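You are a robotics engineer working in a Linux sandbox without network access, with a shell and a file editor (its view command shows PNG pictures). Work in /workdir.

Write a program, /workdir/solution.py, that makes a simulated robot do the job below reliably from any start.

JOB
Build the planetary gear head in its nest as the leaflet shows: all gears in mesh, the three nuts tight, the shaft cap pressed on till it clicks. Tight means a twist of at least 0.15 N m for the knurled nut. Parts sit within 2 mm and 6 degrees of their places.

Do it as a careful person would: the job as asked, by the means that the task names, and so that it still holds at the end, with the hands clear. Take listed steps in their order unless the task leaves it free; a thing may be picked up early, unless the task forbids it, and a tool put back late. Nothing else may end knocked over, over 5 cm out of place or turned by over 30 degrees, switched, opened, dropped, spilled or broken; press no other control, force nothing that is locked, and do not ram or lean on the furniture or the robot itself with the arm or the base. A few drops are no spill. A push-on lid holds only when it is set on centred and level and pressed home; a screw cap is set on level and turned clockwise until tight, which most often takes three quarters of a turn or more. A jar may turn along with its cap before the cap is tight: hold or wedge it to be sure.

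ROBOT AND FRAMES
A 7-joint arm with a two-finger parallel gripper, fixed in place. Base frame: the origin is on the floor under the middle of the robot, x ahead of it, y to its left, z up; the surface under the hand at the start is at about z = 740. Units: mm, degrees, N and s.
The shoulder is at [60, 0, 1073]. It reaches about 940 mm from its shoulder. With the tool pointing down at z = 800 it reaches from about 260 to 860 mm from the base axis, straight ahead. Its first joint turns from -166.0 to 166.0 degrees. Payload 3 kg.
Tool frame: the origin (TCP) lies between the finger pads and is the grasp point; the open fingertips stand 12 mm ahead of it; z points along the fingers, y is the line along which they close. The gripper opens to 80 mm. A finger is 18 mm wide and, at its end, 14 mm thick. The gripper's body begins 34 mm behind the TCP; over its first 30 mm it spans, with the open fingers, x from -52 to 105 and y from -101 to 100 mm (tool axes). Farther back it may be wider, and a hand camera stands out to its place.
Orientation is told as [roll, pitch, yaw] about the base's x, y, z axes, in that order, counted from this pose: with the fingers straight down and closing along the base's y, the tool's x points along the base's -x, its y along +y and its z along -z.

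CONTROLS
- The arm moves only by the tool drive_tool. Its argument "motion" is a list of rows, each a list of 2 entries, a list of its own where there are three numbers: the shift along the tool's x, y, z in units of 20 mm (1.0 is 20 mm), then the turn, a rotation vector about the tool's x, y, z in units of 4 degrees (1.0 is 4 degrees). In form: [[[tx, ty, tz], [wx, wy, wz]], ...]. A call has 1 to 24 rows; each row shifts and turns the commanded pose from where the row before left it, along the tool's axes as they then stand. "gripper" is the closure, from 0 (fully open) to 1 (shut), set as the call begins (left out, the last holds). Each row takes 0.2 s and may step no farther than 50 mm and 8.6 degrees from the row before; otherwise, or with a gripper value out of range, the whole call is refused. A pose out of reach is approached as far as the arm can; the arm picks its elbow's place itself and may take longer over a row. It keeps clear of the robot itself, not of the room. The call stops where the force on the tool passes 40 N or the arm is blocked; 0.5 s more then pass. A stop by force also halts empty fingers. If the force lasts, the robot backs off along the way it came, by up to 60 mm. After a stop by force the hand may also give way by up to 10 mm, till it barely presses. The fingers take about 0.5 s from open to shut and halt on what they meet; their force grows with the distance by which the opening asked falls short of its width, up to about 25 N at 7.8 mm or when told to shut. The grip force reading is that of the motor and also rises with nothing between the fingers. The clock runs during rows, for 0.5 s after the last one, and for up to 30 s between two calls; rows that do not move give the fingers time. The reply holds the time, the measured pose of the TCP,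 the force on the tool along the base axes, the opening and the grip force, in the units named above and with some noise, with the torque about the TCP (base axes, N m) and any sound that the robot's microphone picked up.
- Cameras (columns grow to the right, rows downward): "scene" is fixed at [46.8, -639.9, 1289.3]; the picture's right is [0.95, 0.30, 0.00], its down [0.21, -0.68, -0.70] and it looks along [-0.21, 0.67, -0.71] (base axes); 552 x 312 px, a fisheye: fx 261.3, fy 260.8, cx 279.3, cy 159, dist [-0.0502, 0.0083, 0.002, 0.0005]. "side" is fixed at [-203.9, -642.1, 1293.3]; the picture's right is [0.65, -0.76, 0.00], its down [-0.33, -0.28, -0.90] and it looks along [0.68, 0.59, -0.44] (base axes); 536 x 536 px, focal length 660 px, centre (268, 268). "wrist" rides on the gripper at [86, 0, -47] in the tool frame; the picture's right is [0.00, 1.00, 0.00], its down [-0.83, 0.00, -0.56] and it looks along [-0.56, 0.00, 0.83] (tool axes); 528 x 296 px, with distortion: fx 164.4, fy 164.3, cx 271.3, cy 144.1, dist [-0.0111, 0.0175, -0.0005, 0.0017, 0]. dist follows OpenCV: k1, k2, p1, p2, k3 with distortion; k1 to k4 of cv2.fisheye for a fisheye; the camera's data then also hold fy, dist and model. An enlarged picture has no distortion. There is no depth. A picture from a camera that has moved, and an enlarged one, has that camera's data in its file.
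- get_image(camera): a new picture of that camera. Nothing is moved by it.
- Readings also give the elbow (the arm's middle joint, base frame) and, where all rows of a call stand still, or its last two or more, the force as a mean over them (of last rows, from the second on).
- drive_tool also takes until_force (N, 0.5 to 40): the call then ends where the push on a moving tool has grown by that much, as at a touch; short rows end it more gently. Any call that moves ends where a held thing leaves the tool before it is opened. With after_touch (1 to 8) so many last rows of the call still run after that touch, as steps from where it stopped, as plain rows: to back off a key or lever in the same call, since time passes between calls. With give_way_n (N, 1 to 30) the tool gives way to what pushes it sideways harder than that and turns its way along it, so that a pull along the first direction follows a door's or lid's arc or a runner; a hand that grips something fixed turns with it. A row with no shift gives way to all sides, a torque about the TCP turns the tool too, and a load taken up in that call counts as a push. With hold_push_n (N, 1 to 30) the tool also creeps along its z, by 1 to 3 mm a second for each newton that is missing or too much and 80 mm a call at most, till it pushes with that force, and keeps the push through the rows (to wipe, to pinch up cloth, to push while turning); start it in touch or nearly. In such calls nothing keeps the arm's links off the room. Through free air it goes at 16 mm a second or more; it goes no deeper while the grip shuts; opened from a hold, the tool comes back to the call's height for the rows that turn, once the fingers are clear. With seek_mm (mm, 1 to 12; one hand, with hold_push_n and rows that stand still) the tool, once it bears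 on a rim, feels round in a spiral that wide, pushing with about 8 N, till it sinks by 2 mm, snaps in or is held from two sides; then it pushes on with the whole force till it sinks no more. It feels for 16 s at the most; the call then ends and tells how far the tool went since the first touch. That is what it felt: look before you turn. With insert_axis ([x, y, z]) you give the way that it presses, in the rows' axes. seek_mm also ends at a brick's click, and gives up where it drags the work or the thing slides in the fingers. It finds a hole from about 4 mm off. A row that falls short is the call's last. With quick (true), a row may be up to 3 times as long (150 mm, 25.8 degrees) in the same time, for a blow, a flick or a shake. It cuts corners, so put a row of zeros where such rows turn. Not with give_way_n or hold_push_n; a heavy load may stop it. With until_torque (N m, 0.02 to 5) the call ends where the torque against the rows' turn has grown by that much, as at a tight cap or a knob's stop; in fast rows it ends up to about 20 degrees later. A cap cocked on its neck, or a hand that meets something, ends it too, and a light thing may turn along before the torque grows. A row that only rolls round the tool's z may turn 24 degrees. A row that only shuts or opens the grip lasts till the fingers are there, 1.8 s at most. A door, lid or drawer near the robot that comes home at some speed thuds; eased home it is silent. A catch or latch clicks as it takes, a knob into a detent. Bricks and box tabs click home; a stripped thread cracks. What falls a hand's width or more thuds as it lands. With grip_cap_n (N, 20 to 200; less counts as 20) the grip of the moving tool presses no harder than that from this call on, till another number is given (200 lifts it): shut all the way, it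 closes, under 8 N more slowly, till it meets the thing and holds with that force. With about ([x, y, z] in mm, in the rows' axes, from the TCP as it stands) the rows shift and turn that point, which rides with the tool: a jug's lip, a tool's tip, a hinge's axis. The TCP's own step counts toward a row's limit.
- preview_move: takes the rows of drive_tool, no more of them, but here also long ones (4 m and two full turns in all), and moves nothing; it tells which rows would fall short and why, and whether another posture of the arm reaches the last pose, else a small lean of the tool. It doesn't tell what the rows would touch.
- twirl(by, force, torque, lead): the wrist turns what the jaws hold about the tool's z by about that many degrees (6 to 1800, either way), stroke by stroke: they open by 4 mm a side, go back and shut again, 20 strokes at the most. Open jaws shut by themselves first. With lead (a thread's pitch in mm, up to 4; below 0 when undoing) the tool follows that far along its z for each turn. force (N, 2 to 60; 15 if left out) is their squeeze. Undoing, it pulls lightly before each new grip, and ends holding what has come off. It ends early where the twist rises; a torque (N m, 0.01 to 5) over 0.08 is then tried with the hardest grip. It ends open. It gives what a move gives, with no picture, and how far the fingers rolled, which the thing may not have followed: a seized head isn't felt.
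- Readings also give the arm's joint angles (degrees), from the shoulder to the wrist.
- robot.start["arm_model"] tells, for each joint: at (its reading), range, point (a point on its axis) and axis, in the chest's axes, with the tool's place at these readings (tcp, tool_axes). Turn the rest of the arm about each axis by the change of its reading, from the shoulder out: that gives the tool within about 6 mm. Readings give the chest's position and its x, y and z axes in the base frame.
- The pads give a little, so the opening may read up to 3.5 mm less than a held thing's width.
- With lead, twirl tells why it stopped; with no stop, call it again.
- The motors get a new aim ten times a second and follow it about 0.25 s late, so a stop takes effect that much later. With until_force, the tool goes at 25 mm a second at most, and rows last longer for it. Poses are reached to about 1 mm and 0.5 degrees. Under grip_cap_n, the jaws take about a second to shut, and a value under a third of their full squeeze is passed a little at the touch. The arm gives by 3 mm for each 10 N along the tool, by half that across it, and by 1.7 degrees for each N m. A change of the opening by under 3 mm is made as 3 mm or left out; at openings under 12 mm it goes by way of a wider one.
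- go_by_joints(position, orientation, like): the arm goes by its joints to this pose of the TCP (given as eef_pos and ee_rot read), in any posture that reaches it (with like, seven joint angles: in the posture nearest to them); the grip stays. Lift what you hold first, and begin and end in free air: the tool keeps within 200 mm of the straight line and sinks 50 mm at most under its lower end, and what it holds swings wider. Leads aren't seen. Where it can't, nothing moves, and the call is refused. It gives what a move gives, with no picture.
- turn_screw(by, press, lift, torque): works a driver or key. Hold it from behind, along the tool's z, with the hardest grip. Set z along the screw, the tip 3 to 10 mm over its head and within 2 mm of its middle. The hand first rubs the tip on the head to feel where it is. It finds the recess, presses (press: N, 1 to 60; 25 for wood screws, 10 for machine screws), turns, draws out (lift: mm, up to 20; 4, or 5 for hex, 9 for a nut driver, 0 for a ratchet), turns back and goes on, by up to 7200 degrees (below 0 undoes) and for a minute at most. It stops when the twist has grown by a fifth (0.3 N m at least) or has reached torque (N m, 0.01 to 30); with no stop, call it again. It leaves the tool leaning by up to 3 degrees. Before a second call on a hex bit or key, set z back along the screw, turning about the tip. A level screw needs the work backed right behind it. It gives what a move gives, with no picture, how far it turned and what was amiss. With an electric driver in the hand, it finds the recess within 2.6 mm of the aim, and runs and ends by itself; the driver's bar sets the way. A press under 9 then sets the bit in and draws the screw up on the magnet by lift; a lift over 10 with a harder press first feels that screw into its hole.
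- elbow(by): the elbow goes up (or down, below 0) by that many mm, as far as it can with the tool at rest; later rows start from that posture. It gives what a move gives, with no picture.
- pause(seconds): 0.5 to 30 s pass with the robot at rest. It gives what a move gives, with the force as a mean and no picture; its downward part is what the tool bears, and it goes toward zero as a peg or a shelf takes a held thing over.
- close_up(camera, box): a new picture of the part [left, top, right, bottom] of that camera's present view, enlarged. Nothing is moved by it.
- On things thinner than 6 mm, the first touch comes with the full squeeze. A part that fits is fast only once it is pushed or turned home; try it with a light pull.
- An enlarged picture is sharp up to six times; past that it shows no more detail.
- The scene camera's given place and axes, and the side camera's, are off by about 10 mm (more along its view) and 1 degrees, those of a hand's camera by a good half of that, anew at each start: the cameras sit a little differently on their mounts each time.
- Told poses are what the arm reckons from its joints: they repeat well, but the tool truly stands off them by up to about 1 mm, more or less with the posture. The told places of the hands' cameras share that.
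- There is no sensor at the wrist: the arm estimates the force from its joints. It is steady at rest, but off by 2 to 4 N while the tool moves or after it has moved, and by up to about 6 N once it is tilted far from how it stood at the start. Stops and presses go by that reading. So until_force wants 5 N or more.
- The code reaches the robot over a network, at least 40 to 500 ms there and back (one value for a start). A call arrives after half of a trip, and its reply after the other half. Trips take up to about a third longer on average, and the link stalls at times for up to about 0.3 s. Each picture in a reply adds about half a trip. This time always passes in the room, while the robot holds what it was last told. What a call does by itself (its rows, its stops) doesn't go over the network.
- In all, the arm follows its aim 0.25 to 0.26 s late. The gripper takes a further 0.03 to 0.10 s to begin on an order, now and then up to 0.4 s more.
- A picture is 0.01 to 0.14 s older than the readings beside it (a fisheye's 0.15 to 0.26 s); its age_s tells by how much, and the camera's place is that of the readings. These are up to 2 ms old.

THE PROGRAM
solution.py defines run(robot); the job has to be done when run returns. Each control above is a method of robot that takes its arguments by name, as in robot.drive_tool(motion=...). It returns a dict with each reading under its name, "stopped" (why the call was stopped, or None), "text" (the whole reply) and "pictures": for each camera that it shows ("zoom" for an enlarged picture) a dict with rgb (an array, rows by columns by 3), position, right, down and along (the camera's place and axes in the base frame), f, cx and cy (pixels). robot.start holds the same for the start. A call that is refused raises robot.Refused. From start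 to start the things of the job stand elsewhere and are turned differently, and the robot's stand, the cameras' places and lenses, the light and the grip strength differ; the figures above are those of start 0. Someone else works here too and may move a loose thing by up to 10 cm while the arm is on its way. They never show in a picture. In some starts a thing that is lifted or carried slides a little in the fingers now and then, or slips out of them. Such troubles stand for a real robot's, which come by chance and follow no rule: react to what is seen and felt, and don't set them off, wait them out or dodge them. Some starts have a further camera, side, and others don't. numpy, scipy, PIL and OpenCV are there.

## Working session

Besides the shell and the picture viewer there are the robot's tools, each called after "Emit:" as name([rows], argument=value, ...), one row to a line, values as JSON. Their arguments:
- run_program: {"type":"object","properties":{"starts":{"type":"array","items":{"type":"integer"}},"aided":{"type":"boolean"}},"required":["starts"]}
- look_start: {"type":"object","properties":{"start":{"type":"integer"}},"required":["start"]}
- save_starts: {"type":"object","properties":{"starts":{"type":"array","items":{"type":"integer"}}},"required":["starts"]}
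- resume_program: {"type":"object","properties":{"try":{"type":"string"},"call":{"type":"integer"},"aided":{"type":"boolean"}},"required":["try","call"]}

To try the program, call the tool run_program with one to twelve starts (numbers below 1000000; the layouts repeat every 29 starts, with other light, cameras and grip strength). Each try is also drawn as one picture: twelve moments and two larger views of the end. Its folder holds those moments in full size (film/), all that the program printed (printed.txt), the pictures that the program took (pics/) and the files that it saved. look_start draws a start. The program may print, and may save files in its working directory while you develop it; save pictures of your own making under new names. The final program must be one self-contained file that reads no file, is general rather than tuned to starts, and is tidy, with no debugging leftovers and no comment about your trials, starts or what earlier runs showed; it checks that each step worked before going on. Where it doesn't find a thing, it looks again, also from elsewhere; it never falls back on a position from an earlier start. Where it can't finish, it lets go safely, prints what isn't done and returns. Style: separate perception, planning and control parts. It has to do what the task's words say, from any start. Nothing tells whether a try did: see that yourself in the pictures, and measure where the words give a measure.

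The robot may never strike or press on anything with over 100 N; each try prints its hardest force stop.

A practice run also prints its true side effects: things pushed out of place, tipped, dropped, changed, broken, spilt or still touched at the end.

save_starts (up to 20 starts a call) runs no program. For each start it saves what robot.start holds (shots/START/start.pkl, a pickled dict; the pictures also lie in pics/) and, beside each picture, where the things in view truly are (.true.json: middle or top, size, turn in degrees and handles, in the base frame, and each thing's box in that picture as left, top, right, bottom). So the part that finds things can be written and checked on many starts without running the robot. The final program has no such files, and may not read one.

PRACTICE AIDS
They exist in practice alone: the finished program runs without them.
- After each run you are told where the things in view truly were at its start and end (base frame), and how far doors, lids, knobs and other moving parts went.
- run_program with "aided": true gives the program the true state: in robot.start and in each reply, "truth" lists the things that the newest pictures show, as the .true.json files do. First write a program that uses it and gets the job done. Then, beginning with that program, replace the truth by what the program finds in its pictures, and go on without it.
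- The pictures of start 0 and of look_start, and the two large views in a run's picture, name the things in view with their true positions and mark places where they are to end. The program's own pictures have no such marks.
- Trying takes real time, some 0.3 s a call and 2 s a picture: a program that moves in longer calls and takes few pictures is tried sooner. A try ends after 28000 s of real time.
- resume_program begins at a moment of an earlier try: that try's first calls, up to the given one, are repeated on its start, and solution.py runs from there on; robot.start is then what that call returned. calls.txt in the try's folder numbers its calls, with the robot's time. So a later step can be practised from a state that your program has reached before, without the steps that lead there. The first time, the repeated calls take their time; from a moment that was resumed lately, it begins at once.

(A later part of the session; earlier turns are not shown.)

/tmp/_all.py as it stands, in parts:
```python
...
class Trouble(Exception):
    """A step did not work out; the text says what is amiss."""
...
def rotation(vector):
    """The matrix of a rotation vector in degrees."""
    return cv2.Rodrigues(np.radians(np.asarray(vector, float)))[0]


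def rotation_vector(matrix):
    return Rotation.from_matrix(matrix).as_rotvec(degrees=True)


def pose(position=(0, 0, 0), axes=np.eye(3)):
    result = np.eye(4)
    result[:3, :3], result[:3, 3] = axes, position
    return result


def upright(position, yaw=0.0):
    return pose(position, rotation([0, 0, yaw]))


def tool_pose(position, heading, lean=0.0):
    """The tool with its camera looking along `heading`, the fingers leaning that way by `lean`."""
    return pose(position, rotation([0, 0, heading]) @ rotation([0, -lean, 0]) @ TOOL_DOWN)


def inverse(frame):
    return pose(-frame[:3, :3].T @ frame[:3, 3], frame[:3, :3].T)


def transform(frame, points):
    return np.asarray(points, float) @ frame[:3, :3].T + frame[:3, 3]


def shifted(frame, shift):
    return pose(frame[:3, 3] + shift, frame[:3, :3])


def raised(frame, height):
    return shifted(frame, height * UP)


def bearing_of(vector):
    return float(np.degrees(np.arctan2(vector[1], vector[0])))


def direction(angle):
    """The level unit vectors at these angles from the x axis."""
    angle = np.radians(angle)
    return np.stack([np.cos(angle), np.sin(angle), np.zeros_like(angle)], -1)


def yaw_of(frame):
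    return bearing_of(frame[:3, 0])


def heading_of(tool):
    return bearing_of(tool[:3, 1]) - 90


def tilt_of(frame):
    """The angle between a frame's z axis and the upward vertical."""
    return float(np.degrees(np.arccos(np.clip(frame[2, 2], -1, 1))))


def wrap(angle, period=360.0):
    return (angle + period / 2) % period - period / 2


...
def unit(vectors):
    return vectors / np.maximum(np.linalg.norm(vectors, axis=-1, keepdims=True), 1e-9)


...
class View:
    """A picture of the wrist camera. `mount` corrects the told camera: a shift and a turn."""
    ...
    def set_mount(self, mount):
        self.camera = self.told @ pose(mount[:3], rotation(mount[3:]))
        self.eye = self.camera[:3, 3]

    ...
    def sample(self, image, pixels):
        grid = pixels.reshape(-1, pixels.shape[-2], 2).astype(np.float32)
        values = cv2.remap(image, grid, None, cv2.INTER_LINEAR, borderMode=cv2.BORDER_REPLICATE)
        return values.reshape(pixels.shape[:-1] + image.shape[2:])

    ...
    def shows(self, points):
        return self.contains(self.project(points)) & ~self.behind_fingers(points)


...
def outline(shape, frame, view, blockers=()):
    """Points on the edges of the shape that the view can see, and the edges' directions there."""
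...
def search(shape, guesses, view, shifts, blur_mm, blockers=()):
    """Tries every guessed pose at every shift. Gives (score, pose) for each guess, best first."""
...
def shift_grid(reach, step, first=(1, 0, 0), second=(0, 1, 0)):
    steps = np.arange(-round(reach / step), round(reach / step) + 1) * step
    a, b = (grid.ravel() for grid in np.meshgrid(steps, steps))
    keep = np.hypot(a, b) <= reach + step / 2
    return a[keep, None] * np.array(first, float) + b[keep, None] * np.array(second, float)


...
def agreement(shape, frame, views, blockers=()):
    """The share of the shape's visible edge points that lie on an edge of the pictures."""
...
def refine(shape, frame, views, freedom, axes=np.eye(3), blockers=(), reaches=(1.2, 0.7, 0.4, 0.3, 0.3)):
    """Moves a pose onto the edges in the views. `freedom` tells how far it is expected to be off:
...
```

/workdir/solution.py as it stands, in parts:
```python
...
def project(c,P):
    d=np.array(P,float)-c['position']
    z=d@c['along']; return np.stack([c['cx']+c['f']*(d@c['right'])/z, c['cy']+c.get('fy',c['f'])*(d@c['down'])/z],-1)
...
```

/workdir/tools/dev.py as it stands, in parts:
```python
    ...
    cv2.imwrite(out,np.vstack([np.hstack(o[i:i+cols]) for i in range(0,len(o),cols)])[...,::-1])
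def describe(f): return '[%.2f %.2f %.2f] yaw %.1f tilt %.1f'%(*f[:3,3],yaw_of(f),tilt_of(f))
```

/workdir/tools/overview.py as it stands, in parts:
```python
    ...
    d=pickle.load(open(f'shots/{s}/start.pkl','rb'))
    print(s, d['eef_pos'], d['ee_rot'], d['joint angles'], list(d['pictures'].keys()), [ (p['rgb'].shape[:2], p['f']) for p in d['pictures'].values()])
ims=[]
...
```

```bash
cd /workdir; mkdir -p exp; cat > src/50_arm.py <<'EOF'


# ======================================================================================
# Control: the arm and its hand
# ======================================================================================

ROW_SHIFT, ROW_TURN, ROWS_PER_CALL = 20.0, 4.0, 24
FULL_OPENING = 80.0
WIDTH_GIVE = 3.5


def line(start, end, step, turn=8.0):
    """Poses at even steps on the straight way to `end`."""
    swing = rotation_vector(start[:3, :3].T @ end[:3, :3])
    shift = end[:3, 3] - start[:3, 3]
    count = int(np.ceil(max(1, np.linalg.norm(shift) / step, np.linalg.norm(swing) / turn)))
    return [pose(start[:3, 3] + shift * share, start[:3, :3] @ rotation(swing * share))
            for share in np.arange(1, count + 1) / count]


class Arm:
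    """Drives the hand. `tool` is its measured pose, `goal` the pose that it was last told."""

    def __init__(self, robot):
        self.robot = robot
        self.read(robot.start)
        self.goal = self.tool

    def read(self, reply):
        axes = Rotation.from_euler("xyz", reply["ee_rot"], degrees=True).as_matrix() @ TOOL_DOWN
        self.tool = pose(reply["eef_pos"], axes)
        self.opening = reply["grip_width"]
        self.force = np.array(reply.get("mean force", reply["force"]))
        self.joints = np.array(reply["joint angles"])
        self.stopped = reply["stopped"]
        self.text = reply["text"]

    def drive(self, poses, **options):
        """Goes through the poses, a row for each. Tells whether it got to the end."""
        for first in range(0, len(poses), ROWS_PER_CALL):
            rows = []
            for target in poses[first:first + ROWS_PER_CALL]:
                step = inverse(self.goal) @ target
                rows.append([(step[:3, 3] / ROW_SHIFT).tolist(), (rotation_vector(step[:3, :3]) / ROW_TURN).tolist()])
                self.goal = target
            self.read(self.robot.drive_tool(motion=rows, **options))
            miss = inverse(self.goal) @ self.tool
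            astray = np.linalg.norm(miss[:3, 3]) > 12 or tilt_of(miss) > 3 or abs(yaw_of(miss)) > 3
            if self.stopped or astray:
                self.goal = self.tool
                return False
        return True

    def move(self, target, step=15.0, **options):
        return self.drive(line(self.goal, target, step) + [target], **options)

    def settle(self, target, tip=(0, 0, 0), tolerance=0.3):
        """Brings a point of the tool onto its place. The joints stick, so that tiny corrections do
        nothing: the hand goes a little away and comes back, until it has landed well."""
        for attempt in range(7):
            error = transform(self.tool, tip) - transform(target, tip)
            if np.hypot(*error[:2]) < tolerance + 0.03 * attempt and abs(error[2]) < 0.6:
                return
            if attempt:
                self.goal = shifted(self.goal, 0.5 * (self.tool[:3, 3] - self.goal[:3, 3]))
            away = shifted(target, [2.5, 2.5, 3.0])
            self.drive(line(self.goal, away, 10) + [away] + line(away, target, 1.7) + [target])

    def feel(self, target, force=6.0, step=1.5):
        """Goes slowly towards the target. Tells whether it met something on the way."""
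        end = target[:3, 3]
        way = unit(end - self.goal[:3, 3])
        if self.drive(line(self.goal, target, step), until_force=force):
            return False
        self.goal = shifted(target, way * ((self.tool[:3, 3] - end) @ way))
        return True

    def open_to(self, opening):
        self.drive([self.goal], gripper=float(np.clip(1 - opening / FULL_OPENING, 0, 1)))

    def shut(self):
        self.drive([self.goal], gripper=1.0)
EOF
cat > src/30_camera.py <<'EOF'


@dataclass(eq=False)
class Thing:
    shape: Shape
    frame: np.ndarray

    @property
    def position(self):
        return self.frame[:3, 3]


def hull_points(shape, frame, margin=0.0):
    """Points round the foot and the top of a shape."""
    ring = (shape.radius + margin) * direction(np.arange(0, 360, 30))
    return transform(frame, np.concatenate([ring, ring + shape.height * UP]))


class Camera:
    """Takes the pictures of the wrist camera."""
    SHARPEST = 6.0

    def __init__(self, robot, arm):
        self.robot, self.arm = robot, arm
        self.mount = np.zeros(6)
        self.model = self.whole()
        self.on_tool = inverse(arm.tool) @ self.model.told

    def view_of(self, picture):
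        return View(picture, self.arm.tool, self.arm.opening, self.mount)

    def whole(self):
        return self.view_of(self.robot.get_image(camera="wrist")["pictures"]["wrist"])

    def part(self, box):
        reply = self.robot.close_up(camera="wrist", box=[float(side) for side in box])
        return self.view_of(reply["pictures"]["zoom"])

    def framing(self, points):
        """An enlarged picture that just holds the points."""
        self.model.told = self.arm.tool @ self.on_tool
        self.model.set_mount(self.mount)
        size = np.array(self.model.rgb.shape[1::-1], float)
        pixels = np.clip(self.model.project(points), 0, size)
        low, high = pixels.min(0), pixels.max(0)
        half = size / 2 * np.clip(((high - low) / size).max(), 1 / self.SHARPEST, 0.9)
        middle = np.clip((low + high) / 2, half, size - half)
        return self.part([*(middle - half), *(middle + half)])
EOF
cat > tools/build.py <<'EOF'
import sys, glob, base64, pickle, zlib
src=''.join(open(f).read() for f in sorted(glob.glob('/workdir/src/*.py')))
args=sys.argv[1:]
if args:
    src+='\n\n'+open('/workdir/exp/harness.py').read()
    for a in args:
        if a.endswith('.pkl'): src+='\nSTATE=%r\n'%base64.b64encode(zlib.compress(open(a,'rb').read()))
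        elif a.endswith('.py'): src+='\n\n'+open(a).read()
        else: src+='\n'+a+'\n'
open('/workdir/solution.py','w').write(src); compile(src,'solution.py','exec'); print('built',len(src.splitlines()),'lines')
EOF
cat > exp/harness.py <<'EOF'
import pickle, base64, zlib, time, traceback, json
np.set_printoptions(precision=2,suppress=True,linewidth=200)
STATE=None; CALL0=0
_out=None
def log(*a):
    global _out
    if _out is None: _out=open('out.txt','w')
    print(*a,file=_out); _out.flush()
def describe(f): return '[%.2f %.2f %.2f] yaw %.1f tilt %.1f'%(*f[:3,3],yaw_of(f),tilt_of(f))
class Spy:
    def __init__(s,robot): s._r=robot; s.n=CALL0; s.start=robot.start; s.Refused=robot.Refused
    def __getattr__(s,name):
        fn=getattr(s._r,name)
        def call(**kw):
            r=fn(**kw); s.n+=1
            if 'eef_pos' in r:
                k={a:b for a,b in kw.items() if a!='motion'}
                extra=[l for l in r['text'].split('\n') if l.split(':')[0] not in ('t','eef_pos','ee_rot','force','mean force','wrist_torque','grip_width','grip_force','joint angles','elbow','chest position','chest axes')]
                log('   #%d %s n%d %s t%.0f %s %s F%s w%.1f g%.0f J7 %.0f %s'%(s.n,name[:5],len(kw.get('motion',[])),k or '',r['t'],r['eef_pos'],r['ee_rot'],r.get('mean force',r['force']),r['grip_width'],r['grip_force'],r['joint angles'][6],' | '.join(extra)))
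            return r
        return call
def overlay(view,items,sc=1.0,blockers=()):
    im=cv2.resize(view.rgb,None,fx=sc,fy=sc,interpolation=cv2.INTER_CUBIC)
    for shape,frame in items:
        p,t=outline(shape,frame,view,blockers)
        for q in (view.project(transform(frame,p)) if len(p) else []):
            q=((q+0.5)*sc-0.5).round().astype(int)
            if 0<=q[0]<im.shape[1]-1 and 0<=q[1]<im.shape[0]-1: im[q[1]:q[1]+1,q[0]:q[0]+2]=(255,0,0)
    return im
_shots=[0]
def shot(name,view,items=(),blockers=()):
    im=overlay(view,items,1.0,blockers); _shots[0]+=1; text='%d %s'%(_shots[0],name)
    cv2.putText(im,text,(3,13),0,0.45,(0,0,0),3); cv2.putText(im,text,(3,13),0,0.45,(255,255,0),1)
    cv2.imwrite('s%03d.jpg'%_shots[0],im[...,::-1],[1,93]); log('  shot',text)
EOF
cat > tools/sheet.py <<'EOF'
import sys,glob,cv2,numpy as np
run=glob.glob('/workdir/runs/%03d_*'%int(sys.argv[1]))[0]
ids=[]
for a in sys.argv[2:]:
    if '-' in a: x,y=a.split('-'); ids+=range(int(x),int(y)+1)
    else: ids.append(int(a))
import os
fs=[f for f in (run+'/s%03d.jpg'%i for i in ids) if os.path.exists(f)] if ids else sorted(glob.glob(run+'/s[0-9]*.jpg'))
ims=[cv2.imread(f) for f in fs]; cols=3 if len(ims)>4 else 2
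H=max(i.shape[0] for i in ims); W=max(i.shape[1] for i in ims)
o=[cv2.copyMakeBorder(i,0,H-i.shape[0],0,W-i.shape[1],0) for i in ims]
while len(o)%cols: o.append(np.zeros_like(o[0]))
cv2.imwrite('/workdir/view/a.png',np.vstack([np.hstack(o[i:i+cols]) for i in range(0,len(o),cols)])); print(len(ims))
EOF
cat > exp/e1.py <<'EOF'
TABLE=740.
P0=dict(of=(OUTPUT_FLANGE,607.4,150,-175.5),b1=(BEARING,347.6,145.5,0),b2=(BEARING,609,494,0),oc=(OUTPUT_CARRIER,468.3,-23,-42.4),sc=(STAGE_CARRIER,379.6,-75.2,-21.9),
  tall=(TALL_RING,486.2,225,85.3),short=(SHORT_RING,577,-68.3,7.8),s1=(STEEL_PLANET,383.6,331.7,0),s2=(STEEL_PLANET,554,569,0),s3=(STEEL_PLANET,660,409,0),
  n1=(NYLON_PLANET,302,-256.9,0),n2=(NYLON_PLANET,491,-404,0),n3=(NYLON_PLANET,601,57,0),pin=(PINION,450.7,-201.7,0),iff=(INPUT_FLANGE,598.9,-286.7,-147.6),
  nut1=(NUT,286,-182.8,0),nut2=(NUT,428,-227,0),nut3=(NUT,360,40,0),cap=(CAP,502.5,-227.7,0))
def phase(v,f,r,z,n):
    a=np.arange(720)/2; P=transform(f,r*direction(a)+z*UP); g=v.sample(v.tone,v.project(P)[None])[0][:,[0,2]].sum(1); ok=v.shows(P)
    g=g-ndimage.uniform_filter1d(g,int(720/n),mode='wrap'); c=(g*np.exp(1j*np.radians(a*n)))[ok].mean()
    return np.degrees(np.angle(c))/n
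class X:
    def __init__(s,robot):
        s.robot=Spy(robot); s.arm=Arm(s.robot); s.cam=Camera(s.robot,s.arm); s.cam.mount=np.array([2.66,-2.17,-2.56,-0.27,0.01,0.12]); s.cam.model.set_mount(s.cam.mount)
        s.nest=upright([461.11,99.1,740],-0.1); s.base=raised(s.nest,NEST_TOP); s.st={}
        if STATE: s.st=pickle.loads(zlib.decompress(base64.b64decode(STATE))); s.arm.goal=s.st['goal']; s.h=s.st['h']
        else: s.h=0
    def save(s,name):
        s.st.update(goal=s.arm.goal,h=s.h); pickle.dump(s.st,open('st_%s.pkl'%name,'wb')); log('== saved',name,'call',s.robot.n)
    def travel(s,T,z=930,step=30):
        a=s.arm; g=a.goal; h1=heading_of(T); az=bearing_of(T[:3,3]-[60,0,0]); h1=az+wrap(h1-az-45)+45
        az0=bearing_of(g[:3,3]-[60,0,0]); h0=az0+wrap(heading_of(g)-az0-45)+45
        up=raised(g,max(0,z-g[2,3])); over=raised(T,max(0,z-T[2,3])); path=line(g,up,20)
        n=int(np.ceil(max(1,np.linalg.norm(over[:3,3]-up[:3,3])/step,abs(h1-h0)/8)))
        path+=[tool_pose(up[:3,3]+(over[:3,3]-up[:3,3])*k/n,h0+(h1-h0)*k/n) for k in range(1,n+1)]
        path+=line(path[-1],T,20)+[T,T]
        if not a.drive(path): raise Trouble('travel stopped')
    def locate(s,key,heading):
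        sh,x,y,yaw=P0[key]; f=upright([x,y,TABLE],yaw)
        back=10 if sh.radius<20 else 28
        s.travel(tool_pose(f[:3,3]+direction(heading)*(86-back)+UP*(sh.height+75 if sh.height<60 else 140),heading))
        v=s.cam.framing(hull_points(sh,f,8))
        sc,f=search(sh,[f],v,shift_grid(12,0.7),0.5)[0]
        f=refine(sh,f,[v],[2,2,0.3,0,0,2 if sh.period==120 else 0])
        if sh.period==24: f=f@upright([0,0,0],phase(v,f,10,11.8,15))
        log('located',key,describe(f),'score %.2f agree %.2f'%(sc,agreement(sh,f,[v]))); shot('loc '+key,v,[(sh,f)])
        return Thing(sh,f)
    def inhand(s,t,name,free=[2,2,2,3,3,3],blockers=()):
        f=s.arm.tool@s.grasp; v=s.cam.framing(hull_points(t.shape,f,3)); free=np.array(free,float)
        if t.shape.period!=120: free[5]=0
        f=refine(t.shape,f,[v],free,axes=s.arm.tool[:3,:3],blockers=blockers); g=inverse(s.arm.tool)@f
        ph=phase(v,f,10,11.8,15) if t.shape.period==24 else 0
        log('inhand',name,g[:3,3],'turn',rotation_vector(g[:3,:3]@s.grasp0[:3,:3].T),'planned',s.grasp0[:3,3],'agree %.2f phase %.1f'%(agreement(t.shape,f,[v],blockers),ph)); shot(name,v,[(t.shape,f)],blockers)
        return g
    def pick(s,t,heading,tips,width,offset=(0,0,0),gap=10):
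        a=s.arm; T=tool_pose(transform(t.frame,offset)+UP*(tips+12),heading)
        s.travel(raised(T,t.shape.height-tips+4),z=T[2,3]+t.shape.height-tips+30); a.open_to(width+gap); a.settle(raised(T,t.shape.height-tips+4),tolerance=0.5)
        if a.feel(T,8,4): raise Trouble('touched')
        a.settle(T) if gap>6 else None
        s.grasp=s.grasp0=inverse(a.tool)@t.frame
        s.inhand(t,'before',[2,2,0.01,0.01,0.01,3])
        a.shut(); s.grasp=s.inhand(t,'shut',[2,2,0.01,0.01,0.01,3])
        a.move(raised(a.goal,15),5); s.inhand(t,'lifted')
    def insert(s,t,F,entry,release,width,gap=8,force=8):
        a=s.arm
        s.travel(raised(F,entry+8)@inverse(s.grasp)); s.inhand(t,'hover'); g=s.inhand(t,'hover2',[2,2,0.01,0.01,0.01,3])
        s.grasp=g; T=F@inverse(g); a.settle(raised(T,entry+2),g[:3,3])
        hit=a.feel(raised(T,release),force); now=inverse(F)@a.tool@g; log('insert hit',hit,describe(now))
        s.inhand(t,'inserted'); return hit,now[2,3]
    def check(s,sh,F,name,heading=None):
        heading=heading_of(s.arm.tool) if heading is None else heading
        s.travel(tool_pose(F[:3,3]+direction(heading)*40+UP*max(sh.height+50,s.base[2,3]+100-F[2,3]),heading),z=0)
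        v=s.cam.framing(hull_points(sh,F,8)); f=refine(sh,F,[v],[0.3,0.3,4,1,1,3 if sh.period==120 else 0],reaches=(2,1.2,.7,.4,.3))
        log('check',name,describe(inverse(s.base)@f),'agree %.2f'%agreement(sh,f,[v])); shot('check '+name,v,[(sh,f)]); return f
    def push(s,point,heading,opening,force=10,start=14):
        a=s.arm; T=tool_pose(point+UP*12,heading); a.move(raised(a.goal,max(0,T[2,3]+start-a.goal[2,3]))); a.open_to(opening); a.move(raised(T,start))
        hit=a.feel(raised(T,-5),force); log('push',hit,'tips at %.1f'%(a.tool[2,3]-12-s.base[2,3])); a.move(raised(a.goal,20))
    def flange(s):
        t=s.locate('of',0); y=yaw_of(t.frame)+120*2; # stud
        t.frame=t.frame@upright([0,0,0],240); h=yaw_of(t.frame)
        s.pick(t,h,50,6,(44.5,0,0),gap=20)
        F=s.base@upright([0,0,0],0)
        s.insert(t,F,8,-3,6); s.arm.open_to(24); s.arm.move(raised(s.arm.goal,40)); s.check(t.shape,F,'flange'); s.save('flange')
    def bearing1(s):
        t=s.locate('b1',0); s.pick(t,0,5,32); F=s.base@upright([0,0,8],0)
        hit,z=s.insert(t,F,10,5.5,32); s.arm.open_to(40); s.arm.move(raised(s.arm.goal,10)); s.check(t.shape,F,'bearing rel')
        s.push(transform(F,[4,0,10]),0,0,force=25); s.check(t.shape,F,'bearing'); s.save('bearing1')
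    def carrier1(s):
        t=s.locate('oc',0); s.pick(t,0,45,55); F=s.base@upright([0,0,19.3-47.3],yaw_of(t.frame))
        hit,z=s.insert(t,F,46,2,55); s.arm.open_to(63); s.arm.move(raised(s.arm.goal,30)); s.st['oc']=s.check(t.shape,F,'carrier'); s.save('carrier1')
    def ring(s,key,z,tips):
        t=s.locate(key,0); k=round(-yaw_of(t.frame)/120); t.frame=t.frame@upright([0,0,0],120*k); h=yaw_of(t.frame)
        s.pick(t,h,tips,76,gap=4); F=s.base@upright([0,0,z],0)
        hit,z=s.insert(t,F,72.5-z,-3,76); s.arm.open_to(80); s.arm.move(raised(s.arm.goal,30)); s.check(t.shape,F,key); s.save(key)
def run(robot):
    x=X(robot)
    try: STEPS(x)
    except Exception: log(traceback.format_exc())
EOF
python3 tools/build.py exp/e1.py "def STEPS(x): x.flange(); x.bearing1(); x.carrier1(); x.ring('tall',8,22)"
```

```text
built 752 lines
```

Emit:
run_program(starts=[0])

```text
start 0: the program ran to its end; ended at 135 s after 96 calls; force stops 1, the hardest at 40 N; side effects: gear flange is still touched; picture: runs/011_start0/film.png
truly, at the start (base frame, mm): output flange middle [599.0, 150.0, 776.0], turned -176.0 degrees; gear head bearing middle [608.0, 494.0, 745.0], turned -171.0 degrees; gear head bearing middle [346.0, 146.0, 745.0], turned -129.0 degrees; output carrier middle [467.0, -22.0, 772.0], turned -102.0 degrees; stage carrier middle [379.0, -74.0, 755.0], turned 158.0 degrees; tall ring gear middle [485.0, 233.0, 755.0], turned 85.0 degrees; short ring gear middle [583.0, -66.0, 749.0], turned 8.0 degrees; steel planet gear middle [382.0, 332.0, 746.0], turned 1.0 degrees; steel planet gear middle [553.0, 569.0, 746.0], turned 71.0 degrees; steel planet gear middle [659.0, 409.0, 746.0], turned -26.0 degrees; nylon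 planet gear middle [490.0, -404.0, 746.0], turned 29.0 degrees; nylon planet gear middle [600.0, 57.0, 746.0], turned -104.0 degrees; nylon planet gear middle [301.0, -256.0, 746.0], turned -103.0 degrees; input pinion middle [450.0, -201.0, 763.0], turned 115.0 degrees; input flange middle [592.0, -289.0, 749.0], turned -148.0 degrees; knurled nut middle [285.0, -182.0, 748.0], turned 165.0 degrees
truly, at the end (base frame, mm): output flange middle [456.0, 105.0, 811.0], turned 120.0 degrees; gear head bearing middle [608.0, 494.0, 745.0], turned -171.0 degrees; gear head bearing middle [460.0, 99.0, 790.0], turned -129.0 degrees; output carrier middle [460.0, 100.0, 781.0], turned -101.0 degrees; stage carrier middle [379.0, -74.0, 755.0], turned 158.0 degrees; tall ring gear middle [485.0, 233.0, 755.0], turned 85.0 degrees; short ring gear middle [583.0, -66.0, 749.0], turned 8.0 degrees; steel planet gear middle [382.0, 332.0, 746.0], turned 1.0 degrees; steel planet gear middle [553.0, 569.0, 746.0], turned 71.0 degrees; steel planet gear middle [659.0, 409.0, 746.0], turned -26.0 degrees; nylon planet gear middle [490.0, -404.0, 746.0], turned 29.0 degrees; nylon planet gear middle [600.0, 57.0, 746.0], turned -104.0 degrees; nylon planet gear middle [301.0, -256.0, 746.0], turned -103.0 degrees; input pinion middle [450.0, -201.0, 763.0], turned 115.0 degrees; input flange middle [592.0, -289.0, 749.0], turned -148.0 degrees; knurled nut middle [285.0, -182.0, 748.0], turned 165.0 degrees
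```

```bash
cd /workdir; cat runs/011_start0/out.txt | cut -c1-250; python3 tools/sheet.py 11 1-18
```

```text
   #2 drive n14  t4 [665.5, 150.2, 879.2] [0.0, -0.1, -0.1] F[-0.54, 0.09, 0.11] w80.0 g0 J7 16 joints allow a turn about the tool's z of: [140.0, -250.0]
located of [607.12 149.88 740.24] yaw -175.6 tilt 0.0 score 0.65 agree 0.67
  shot 1 loc of
   #4 drive n14  t7 [625.9, 190.5, 828.8] [-0.1, -0.1, 64.4] F[2.06, -2.22, -0.13] w80.0 g0 J7 -36 joints allow a turn about the tool's z of: [200.0, -200.0]
   #5 drive n1 {'gripper': 0.675} t8 [625.9, 190.4, 828.9] [-0.1, -0.1, 64.3] F[2.09, -2.54, -0.15] w26.0 g0 J7 -36 joints allow a turn about the tool's z of: [200.0, -200.0]
   #6 drive n6  t10 [626.7, 190.4, 828.8] [-0.1, -0.1, 64.3] F[1.4, 0.4, -2.4] w26.0 g0 J7 -36 joints allow a turn about the tool's z of: [200.0, -200.0]
   #7 drive n7 {'until_force': 8} t12 [626.7, 189.9, 801.5] [-0.1, -0.1, 64.4] F[1.9, -1.9, 1.9] w26.0 g0 J7 -35 joints allow a turn about the tool's z of: [200.0, -200.0]
   #8 drive n6  t13 [626.4, 190.2, 801.9] [-0.1, -0.1, 64.3] F[0.8, 1.2, -1.0] w26.0 g0 J7 -35 joints allow a turn about the tool's z of: [200.0, -200.0]
inhand before [44.18  0.03 61.58] turn [-0.    0.   -0.06] planned [44.79 -0.01 61.58] agree 0.68 phase 0.0
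  shot 2 before
   #10 drive n1 {'gripper': 1.0} t14 [626.4, 190.3, 801.9] [-0.1, -0.1, 64.3] F[0.87, 1.37, -0.89] w5.9 g25 J7 -35 joints allow a turn about the tool's z of: [200.0, -200.0]
inhand shut [44.24 -0.35 61.58] turn [-0.   -0.    0.24] planned [44.79 -0.01 61.58] agree 0.67 phase 0.0
  shot 3 shut
   #12 drive n4  t16 [625.6, 190.5, 816.5] [-0.1, -0.3, 64.3] F[0.7, -1.0, -4.5] w5.9 g25 J7 -36 joints allow a turn about the tool's z of: [200.0, -200.0]
inhand lifted [44.77 -0.69 61.39] turn [-0.07  0.25  0.35] planned [44.79 -0.01 61.58] agree 0.69 phase 0.0
  shot 4 lifted
   #14 drive n21  t21 [505.5, 99.7, 850.8] [-0.1, 0.0, 0.2] F[1.77, -1.05, -1.48] w5.9 g25 J7 16 joints allow a turn about the tool's z of: [110.0, -260.0]
inhand hover [44.26 -0.4  61.04] turn [-0.11 -0.04  0.15] planned [44.79 -0.01 61.58] agree 0.65 phase 0.0
  shot 5 hover
inhand hover2 [44.12 -0.43 61.58] turn [-0.   -0.    0.27] planned [44.79 -0.01 61.58] agree 0.62 phase 0.0
  shot 6 hover2
   #17 drive n6  t23 [505.2, 100.0, 845.4] [-0.1, 0.0, 0.1] F[2.6, -0.5, -2.2] w5.9 g25 J7 17 joints allow a turn about the tool's z of: [110.0, -260.0]
   #18 drive n9 {'until_force': 8} t26 [505.6, 100.1, 835.6] [-0.1, 0.0, 0.2] F[0.2, -1.3, 1.1] w5.9 g25 J7 17 joints allow a turn about the tool's z of: [110.0, -260.0] | stopped in row 9: the force on the tool changed by as much as was asked; the c
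insert hit True [0.37 0.30 0.02] yaw 0.2 tilt 0.1
inhand inserted [44.35 -0.48 61.28] turn [0.2  0.14 0.11] planned [44.79 -0.01 61.58] agree 0.69 phase 0.0
  shot 7 inserted
   #20 drive n1 {'gripper': 0.7} t27 [505.6, 100.1, 835.6] [-0.1, 0.1, 0.2] F[0.36, -1.14, 0.46] w23.9 g0 J7 17 joints allow a turn about the tool's z of: [110.0, -260.0]
   #21 drive n4  t28 [505.3, 99.7, 875.0] [-0.1, 0.0, 0.1] F[2.0, -0.1, -3.0] w23.9 g0 J7 15 joints allow a turn about the tool's z of: [100.0, -230.0]
   #22 drive n5  t30 [501.4, 99.7, 896.7] [-0.1, 0.1, 0.2] F[0.14, -1.62, -2.55] w23.9 g0 J7 13 joints allow a turn about the tool's z of: [100.0, -220.0]
check flange [0.04 0.38 0.64] yaw 0.5 tilt 0.2 agree 0.65
  shot 8 check flange
== saved flange call 23
   #24 drive n14  t33 [423.6, 146.0, 825.0] [-0.1, 0.1, 0.2] F[-1.49, -0.04, -0.32] w23.9 g0 J7 27 joints allow a turn about the tool's z of: [100.0, -280.0]
located b1 [347.71 145.46 740.04] yaw -0.0 tilt 0.0 score 0.69 agree 0.77
  shot 9 loc b1
   #26 drive n8  t35 [348.0, 146.1, 765.9] [-0.1, 0.1, 0.2] F[0.57, -0.5, 0.72] w23.9 g0 J7 45 joints allow a turn about the tool's z of: [140.0, -290.0]
   #27 drive n1 {'gripper': 0.475} t36 [348.0, 146.1, 765.9] [-0.1, 0.1, 0.1] F[-0.11, -0.83, 1.06] w42.0 g0 J7 45 joints allow a turn about the tool's z of: [140.0, -290.0]
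   #28 drive n6  t38 [348.3, 146.3, 766.2] [-0.1, 0.1, 0.2] F[2.0, -0.3, 0.0] w42.0 g0 J7 45 joints allow a turn about the tool's z of: [140.0, -290.0]
   #29 drive n6  t40 [347.9, 145.8, 766.0] [-0.1, 0.0, 0.2] F[0.8, -1.3, 0.6] w42.0 g0 J7 45 joints allow a turn about the tool's z of: [140.0, -290.0]
   #30 drive n3 {'until_force': 8} t41 [347.7, 145.7, 756.9] [-0.1, 0.1, 0.2] F[2.8, -0.5, 0.1] w42.0 g0 J7 46 joints allow a turn about the tool's z of: [140.0, -290.0]
inhand before [-0.01  0.12 16.86] turn [-0.  0. -0.] planned [-0.04 -0.21 16.86] agree 0.72 phase 0.0
  shot 10 before
   #32 drive n1 {'gripper': 1.0} t42 [347.7, 145.7, 756.9] [-0.1, 0.0, 0.2] F[3.0, -0.53, 0.05] w30.9 g25 J7 46 joints allow a turn about the tool's z of: [140.0, -290.0]
inhand shut [-0.12 -0.4  16.86] turn [0. 0. 0.] planned [-0.04 -0.21 16.86] agree 0.71 phase 0.0
  shot 11 shut
   #34 drive n4  t43 [347.7, 145.5, 772.0] [-0.1, 0.0, 0.2] F[0.3, 0.7, -2.6] w30.9 g25 J7 45 joints allow a turn about the tool's z of: [140.0, -290.0]
inhand lifted [ 0.46 -0.4  16.12] turn [-0.38 -0.34  0.  ] planned [-0.04 -0.21 16.86] agree 0.65 phase 0.0
  shot 12 lifted
   #36 drive n21  t48 [460.4, 99.6, 816.0] [-0.1, 0.0, 0.2] F[1.46, -1.37, -1.43] w30.9 g25 J7 22 joints allow a turn about the tool's z of: [150.0, -270.0]
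inhand hover [-0.12 -0.21 16.64] turn [ 0.27  0.35 -0.  ] planned [-0.04 -0.21 16.86] agree 0.70 phase 0.0
  shot 13 hover
inhand hover2 [-0.5  -0.2  16.86] turn [ 0.  0. -0.] planned [-0.04 -0.21 16.86] agree 0.67 phase 0.0
  shot 14 hover2
   #39 drive n6  t50 [460.9, 99.6, 810.2] [-0.1, 0.1, 0.2] F[-1.2, -0.3, 0.3] w30.9 g26 J7 22 joints allow a turn about the tool's z of: [150.0, -270.0]
   #40 drive n6  t52 [460.4, 99.7, 810.5] [-0.1, 0.1, 0.2] F[0.9, -1.3, -0.5] w30.9 g25 J7 22 joints allow a turn about the tool's z of: [150.0, -270.0]
   #41 drive n6  t54 [460.8, 99.1, 810.7] [-0.1, 0.1, 0.2] F[-0.1, 0.0, -2.1] w30.9 g25 J7 22 joints allow a turn about the tool's z of: [150.0, -270.0]
   #42 drive n5 {'until_force': 8} t55 [461.3, 99.3, 807.3] [-0.1, 0.0, 0.2] F[-0.5, -0.7, 0.3] w30.9 g26 J7 23 joints allow a turn about the tool's z of: [150.0, -270.0] | stopped in row 5: the force on the tool changed by as much as was asked; the 
insert hit True [0.69 -0.03 8.44] yaw 0.1 tilt 0.1
inhand inserted [ 0.04 -0.36 17.15] turn [ 0.24 -0.05  0.  ] planned [-0.04 -0.21 16.86] agree 0.68 phase 0.0
  shot 15 inserted
   #44 drive n1 {'gripper': 0.5} t56 [461.2, 99.3, 807.2] [-0.1, 0.0, 0.2] F[-0.64, -0.64, -0.05] w39.9 g0 J7 23 joints allow a turn about the tool's z of: [150.0, -270.0]
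   #45 drive n2  t57 [461.0, 99.3, 816.9] [-0.1, 0.1, 0.2] F[0.9, -1.9, -1.2] w39.9 g0 J7 21 joints allow a turn about the tool's z of: [150.0, -270.0]
   #46 drive n7  t59 [500.9, 99.8, 874.2] [-0.1, 0.1, 0.2] F[-1.24, -0.8, -1.38] w39.9 g0 J7 15 joints allow a turn about the tool's z of: [100.0, -260.0]
check bearing rel [-0.03 -0.12 5.59] yaw 0.0 tilt 0.1 agree 0.32
  shot 16 check bearing rel
   #48 drive n2  t60 [501.0, 99.8, 874.2] [-0.1, 0.0, 0.2] F[-1.32, -0.81, -1.62] w39.9 g0 J7 15 joints allow a turn about the tool's z of: [100.0, -260.0]
   #49 drive n1 {'gripper': 1.0} t62 [500.9, 99.8, 874.2] [-0.1, 0.1, 0.2] F[-1.33, -0.83, -1.62] w0.0 g19 J7 15 joints allow a turn about the tool's z of: [100.0, -260.0]
   #50 drive n6  t63 [465.1, 99.5, 818.0] [-0.1, 0.1, 0.2] F[-0.1, 0.5, -0.5] w0.0 g20 J7 21 joints allow a turn about the tool's z of: [150.0, -270.0]
   #51 drive n13 {'until_force': 25} t66 [465.6, 99.7, 808.7] [0.0, -0.1, 0.2] F[1.9, -1.6, 0.0] w0.0 g0 J7 22 joints allow a turn about the tool's z of: [150.0, -270.0] | stops so far: 1, the hardest at 40 N | stopped in row 13: the force on the too
push True tips at 22.7
   #52 drive n3  t67 [465.6, 99.5, 827.3] [-0.1, -0.1, 0.2] F[0.3, -0.4, -1.4] w0.0 g0 J7 20 joints allow a turn about the tool's z of: [110.0, -270.0] | stops so far: 1, the hardest at 40 N
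   #53 drive n6  t69 [502.0, 100.6, 873.0] [-0.1, -0.1, 0.2] F[-1.07, 0.28, -1.13] w0.0 g0 J7 15 joints allow a turn about the tool's z of: [100.0, -230.0] | stops so far: 1, the hardest at 40 N
check bearing [0.03 0.08 6.85] yaw 0.0 tilt 0.1 agree 0.25
  shot 17 check bearing
== saved bearing1 call 54
   #55 drive n13  t72 [528.0, -22.3, 879.6] [-0.1, -0.1, 0.2] F[0.07, -0.86, 0.19] w0.0 g0 J7 -1 joints allow a turn about the tool's z of: [120.0, -210.0] | stops so far: 1, the hardest at 40 N
located oc [468.51 -23.06 739.91] yaw -42.5 tilt 0.0 score 0.54 agree 0.64
  shot 18 loc oc
   #57 drive n8  t75 [470.1, -22.9, 819.0] [-0.1, -0.1, 0.2] F[-0.31, -0.89, 0.24] w0.0 g0 J7 0 joints allow a turn about the tool's z of: [170.0, -250.0] | stops so far: 1, the hardest at 40 N
   #58 drive n1 {'gripper': 0.1875} t76 [470.1, -22.8, 819.0] [-0.1, -0.1, 0.2] F[-0.73, -1.06, 0.16] w65.1 g0 J7 0 joints allow a turn about the tool's z of: [170.0, -250.0] | stops so far: 1, the hardest at 40 N
   #59 drive n6  t78 [469.9, -22.6, 818.9] [-0.1, -0.1, 0.2] F[0.9, -0.5, -2.1] w65.1 g0 J7 0 joints allow a turn about the tool's z of: [170.0, -250.0] | stops so far: 1, the hardest at 40 N
   #60 drive n6  t79 [469.2, -23.2, 819.3] [-0.1, -0.1, 0.2] F[1.4, 0.3, -0.9] w65.1 g0 J7 0 joints allow a turn about the tool's z of: [170.0, -250.0] | stops so far: 1, the hardest at 40 N
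   #61 drive n6  t81 [469.6, -22.8, 819.9] [-0.1, -0.1, 0.2] F[3.3, -1.4, -0.3] w65.1 g0 J7 0 joints allow a turn about the tool's z of: [170.0, -250.0] | stops so far: 1, the hardest at 40 N
   #62 drive n6  t83 [469.3, -22.5, 819.8] [-0.1, -0.1, 0.2] F[0.6, -0.2, 0.2] w65.1 g0 J7 0 joints allow a turn about the tool's z of: [170.0, -250.0] | stops so far: 1, the hardest at 40 N
   #63 drive n6  t85 [468.6, -22.5, 819.9] [-0.1, -0.1, 0.2] F[0.8, -0.8, -0.5] w65.1 g0 J7 0 joints allow a turn about the tool's z of: [170.0, -250.0] | stops so far: 1, the hardest at 40 N
   #64 drive n6 {'until_force': 8} t86 [469.0, -22.4, 797.4] [-0.1, -0.1, 0.2] F[0.5, -0.2, 1.6] w65.1 g0 J7 2 joints allow a turn about the tool's z of: [170.0, -250.0] | stops so far: 1, the hardest at 40 N
   #65 drive n6  t88 [468.8, -22.5, 797.0] [-0.1, -0.1, 0.2] F[1.2, 0.0, -1.7] w65.1 g0 J7 2 joints allow a turn about the tool's z of: [170.0, -250.0] | stops so far: 1, the hardest at 40 N
   #66 drive n6  t90 [468.7, -22.3, 797.0] [-0.1, -0.1, 0.2] F[-0.1, -2.3, -1.1] w65.1 g0 J7 2 joints allow a turn about the tool's z of: [170.0, -250.0] | stops so far: 1, the hardest at 40 N
   #67 drive n6  t92 [468.7, -23.2, 796.9] [-0.1, -0.1, 0.2] F[0.0, -0.8, -1.5] w65.1 g0 J7 2 joints allow a turn about the tool's z of: [170.0, -250.0] | stops so far: 1, the hardest at 40 N
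inhand before [ 0.08  0.35 56.99] turn [ 0.   -0.   -0.03] planned [ 0.29  0.24 56.99] agree 0.49 phase 0.0
  shot 19 before
   #69 drive n1 {'gripper': 1.0} t93 [468.7, -23.1, 797.0] [-0.1, -0.1, 0.2] F[0.04, -1.0, -1.39] w54.6 g25 J7 2 joints allow a turn about the tool's z of: [170.0, -250.0] | stops so far: 1, the hardest at 40 N
inhand shut [ 1.15 -0.06 56.99] turn [-0.   -0.    0.36] planned [ 0.29  0.24 56.99] agree 0.47 phase 0.0
  shot 20 shut
   #71 drive n4  t95 [468.3, -22.8, 812.2] [-0.1, -0.1, 0.2] F[0.7, -0.1, -5.1] w54.6 g25 J7 1 joints allow a turn about the tool's z of: [170.0, -250.0] | stops so far: 1, the hardest at 40 N
inhand lifted [ 0.66 -0.42 56.81] turn [-0.01 -0.89  0.45] planned [ 0.29  0.24 56.99] agree 0.60 phase 0.0
  shot 21 lifted
   #73 drive n17  t99 [461.1, 99.9, 856.5] [-0.2, -0.1, 0.6] F[1.39, -0.74, -0.9] w54.6 g25 J7 16 joints allow a turn about the tool's z of: [100.0, -270.0] | stops so far: 1, the hardest at 40 N
inhand hover [ 0.4  -0.2  56.85] turn [-0.16 -0.79 -0.02] planned [ 0.29  0.24 56.99] agree 0.64 phase 0.0
  shot 22 hover
inhand hover2 [ 1.14 -0.35 56.99] turn [-0.   -0.   -0.15] planned [ 0.29  0.24 56.99] agree 0.47 phase 0.0
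  shot 23 hover2
   #76 drive n6  t101 [461.8, 99.6, 851.0] [-0.3, -0.1, 0.1] F[2.1, -1.5, -1.8] w54.6 g25 J7 17 joints allow a turn about the tool's z of: [100.0, -230.0] | stops so far: 1, the hardest at 40 N
   #77 drive n6  t102 [462.0, 99.9, 850.8] [-0.2, -0.1, 0.1] F[0.4, -0.7, -4.1] w54.6 g25 J7 17 joints allow a turn about the tool's z of: [100.0, -230.0] | stops so far: 1, the hardest at 40 N
   #78 drive n24 {'until_force': 8} t108 [462.4, 99.5, 814.9] [-0.3, -0.1, 0.1] F[2.7, 0.4, -1.4] w54.6 g25 J7 22 joints allow a turn about the tool's z of: [150.0, -270.0] | stops so far: 1, the hardest at 40 N
   #79 drive n7 {'until_force': 8} t110 [462.2, 100.2, 806.0] [-0.2, -0.2, 0.2] F[0.0, -0.2, 1.4] w54.6 g25 J7 25 joints allow a turn about the tool's z of: [150.0, -270.0] | stops so far: 1, the hardest at 40 N
insert hit False [-0.26 0.51 3.01] yaw 0.2 tilt 0.1
inhand inserted [ 1.12 -1.02 56.77] turn [ 0.32  0.01 -0.19] planned [ 0.29  0.24 56.99] agree 0.67 phase 0.0
  shot 24 inserted
   #81 drive n1 {'gripper': 0.21250000000000002} t111 [462.0, 99.8, 803.9] [-0.2, -0.2, 0.1] F[0.82, 0.26, 0.63] w62.8 g0 J7 25 joints allow a turn about the tool's z of: [150.0, -270.0] | stops so far: 1, the hardest at 40 N
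   #82 drive n3  t112 [462.8, 99.8, 834.3] [-0.2, -0.2, 0.1] F[0.1, 1.0, -1.4] w62.8 g0 J7 20 joints allow a turn about the tool's z of: [100.0, -270.0] | stops so far: 1, the hardest at 40 N
   #83 drive n6  t114 [501.4, 99.7, 873.2] [-0.2, -0.2, 0.1] F[-0.75, -0.31, -2.06] w62.8 g0 J7 16 joints allow a turn about the tool's z of: [100.0, -230.0] | stops so far: 1, the hardest at 40 N
check carrier [-0.83 0.28 -23.47] yaw -42.3 tilt 0.6 agree 0.61
  shot 25 check carrier
== saved carrier1 call 84
   #85 drive n15  t118 [544.1, 225.8, 845.3] [-0.2, -0.2, 0.1] F[-0.41, 0.85, -1.44] w62.8 g0 J7 35 joints allow a turn about the tool's z of: [130.0, -270.0] | stops so far: 1, the hardest at 40 N
located tall [486.31 225.14 739.82] yaw 85.4 tilt 0.0 score 0.48 agree 0.65
  shot 26 loc tall
   #87 drive n10  t120 [487.1, 228.3, 788.6] [-1.2, -0.3, -34.6] F[4.06, 6.73, 4.46] w62.8 g0 J7 75 joints allow a turn about the tool's z of: [100.0, -320.0] | stops so far: 1, the hardest at 40 N
   #88 drive n1 {'gripper': 0.0} t122 [486.8, 228.3, 788.4] [-1.5, -0.4, -34.7] F[0.1, 0.32, -0.55] w79.8 g0 J7 75 joints allow a turn about the tool's z of: [100.0, -320.0] | stops so far: 1, the hardest at 40 N
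   #89 drive n6  t124 [487.6, 228.0, 788.2] [-0.7, -0.4, -34.4] F[5.6, 6.8, 0.3] w79.8 g0 J7 75 joints allow a turn about the tool's z of: [100.0, -320.0] | stops so far: 1, the hardest at 40 N
   #90 drive n6  t125 [487.0, 227.4, 788.0] [-1.1, -0.4, -34.3] F[7.1, 12.1, 1.6] w79.8 g0 J7 75 joints allow a turn about the tool's z of: [100.0, -320.0] | stops so far: 1, the hardest at 40 N
   #91 drive n6  t127 [486.7, 226.8, 788.1] [-1.5, -0.4, -34.3] F[7.1, 10.1, 3.0] w79.8 g0 J7 75 joints allow a turn about the tool's z of: [100.0, -320.0] | stops so far: 1, the hardest at 40 N
   #92 drive n6  t129 [487.0, 226.4, 787.8] [-1.6, -0.6, -34.5] F[7.4, 13.9, 4.4] w79.8 g0 J7 75 joints allow a turn about the tool's z of: [100.0, -320.0] | stops so far: 1, the hardest at 40 N
   #93 drive n6  t131 [486.9, 226.0, 787.6] [-1.8, -0.6, -34.5] F[7.2, 13.6, 5.2] w79.8 g0 J7 75 joints allow a turn about the tool's z of: [100.0, -320.0] | stops so far: 1, the hardest at 40 N
   #94 drive n6  t132 [486.7, 225.8, 787.6] [-1.9, -0.6, -34.5] F[6.7, 13.5, 5.8] w79.8 g0 J7 75 joints allow a turn about the tool's z of: [100.0, -320.0] | stops so far: 1, the hardest at 40 N
   #95 drive n6  t134 [486.5, 225.8, 787.7] [-1.9, -0.7, -34.3] F[8.4, 14.7, 5.8] w79.8 g0 J7 75 joints allow a turn about the tool's z of: [100.0, -320.0] | stops so far: 1, the hardest at 40 N
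   #96 drive n4 {'until_force': 8} t135 [486.7, 226.2, 785.3] [-2.9, -0.8, -34.6] F[3.2, 2.7, -0.3] w79.8 g0 J7 76 joints allow a turn about the tool's z of: [100.0, -320.0] | stops so far: 1, the hardest at 40 N | stopped in row 3: the force on the 
Traceback (most recent call last):
  File "solution.py", line 749, in run
    try: STEPS(x)
         ~~~~~^^^
  File "solution.py", line 752, in STEPS
    def STEPS(x): x.flange(); x.bearing1(); x.carrier1(); x.ring('tall',8,22)
                                                          ~~~~~~^^^^^^^^^^^^^
  File "solution.py", line 745, in ring
    s.pick(t,h,tips,76,gap=4); F=s.base@upright([0,0,z],0)
    ~~~~~~^^^^^^^^^^^^^^^^^^^
  File "solution.py", line 710, in pick
    if a.feel(T,8,4): raise Trouble('touched')
                      ^^^^^^^^^^^^^^^^^^^^^^^^
<run_path>.Trouble: touched

18
```

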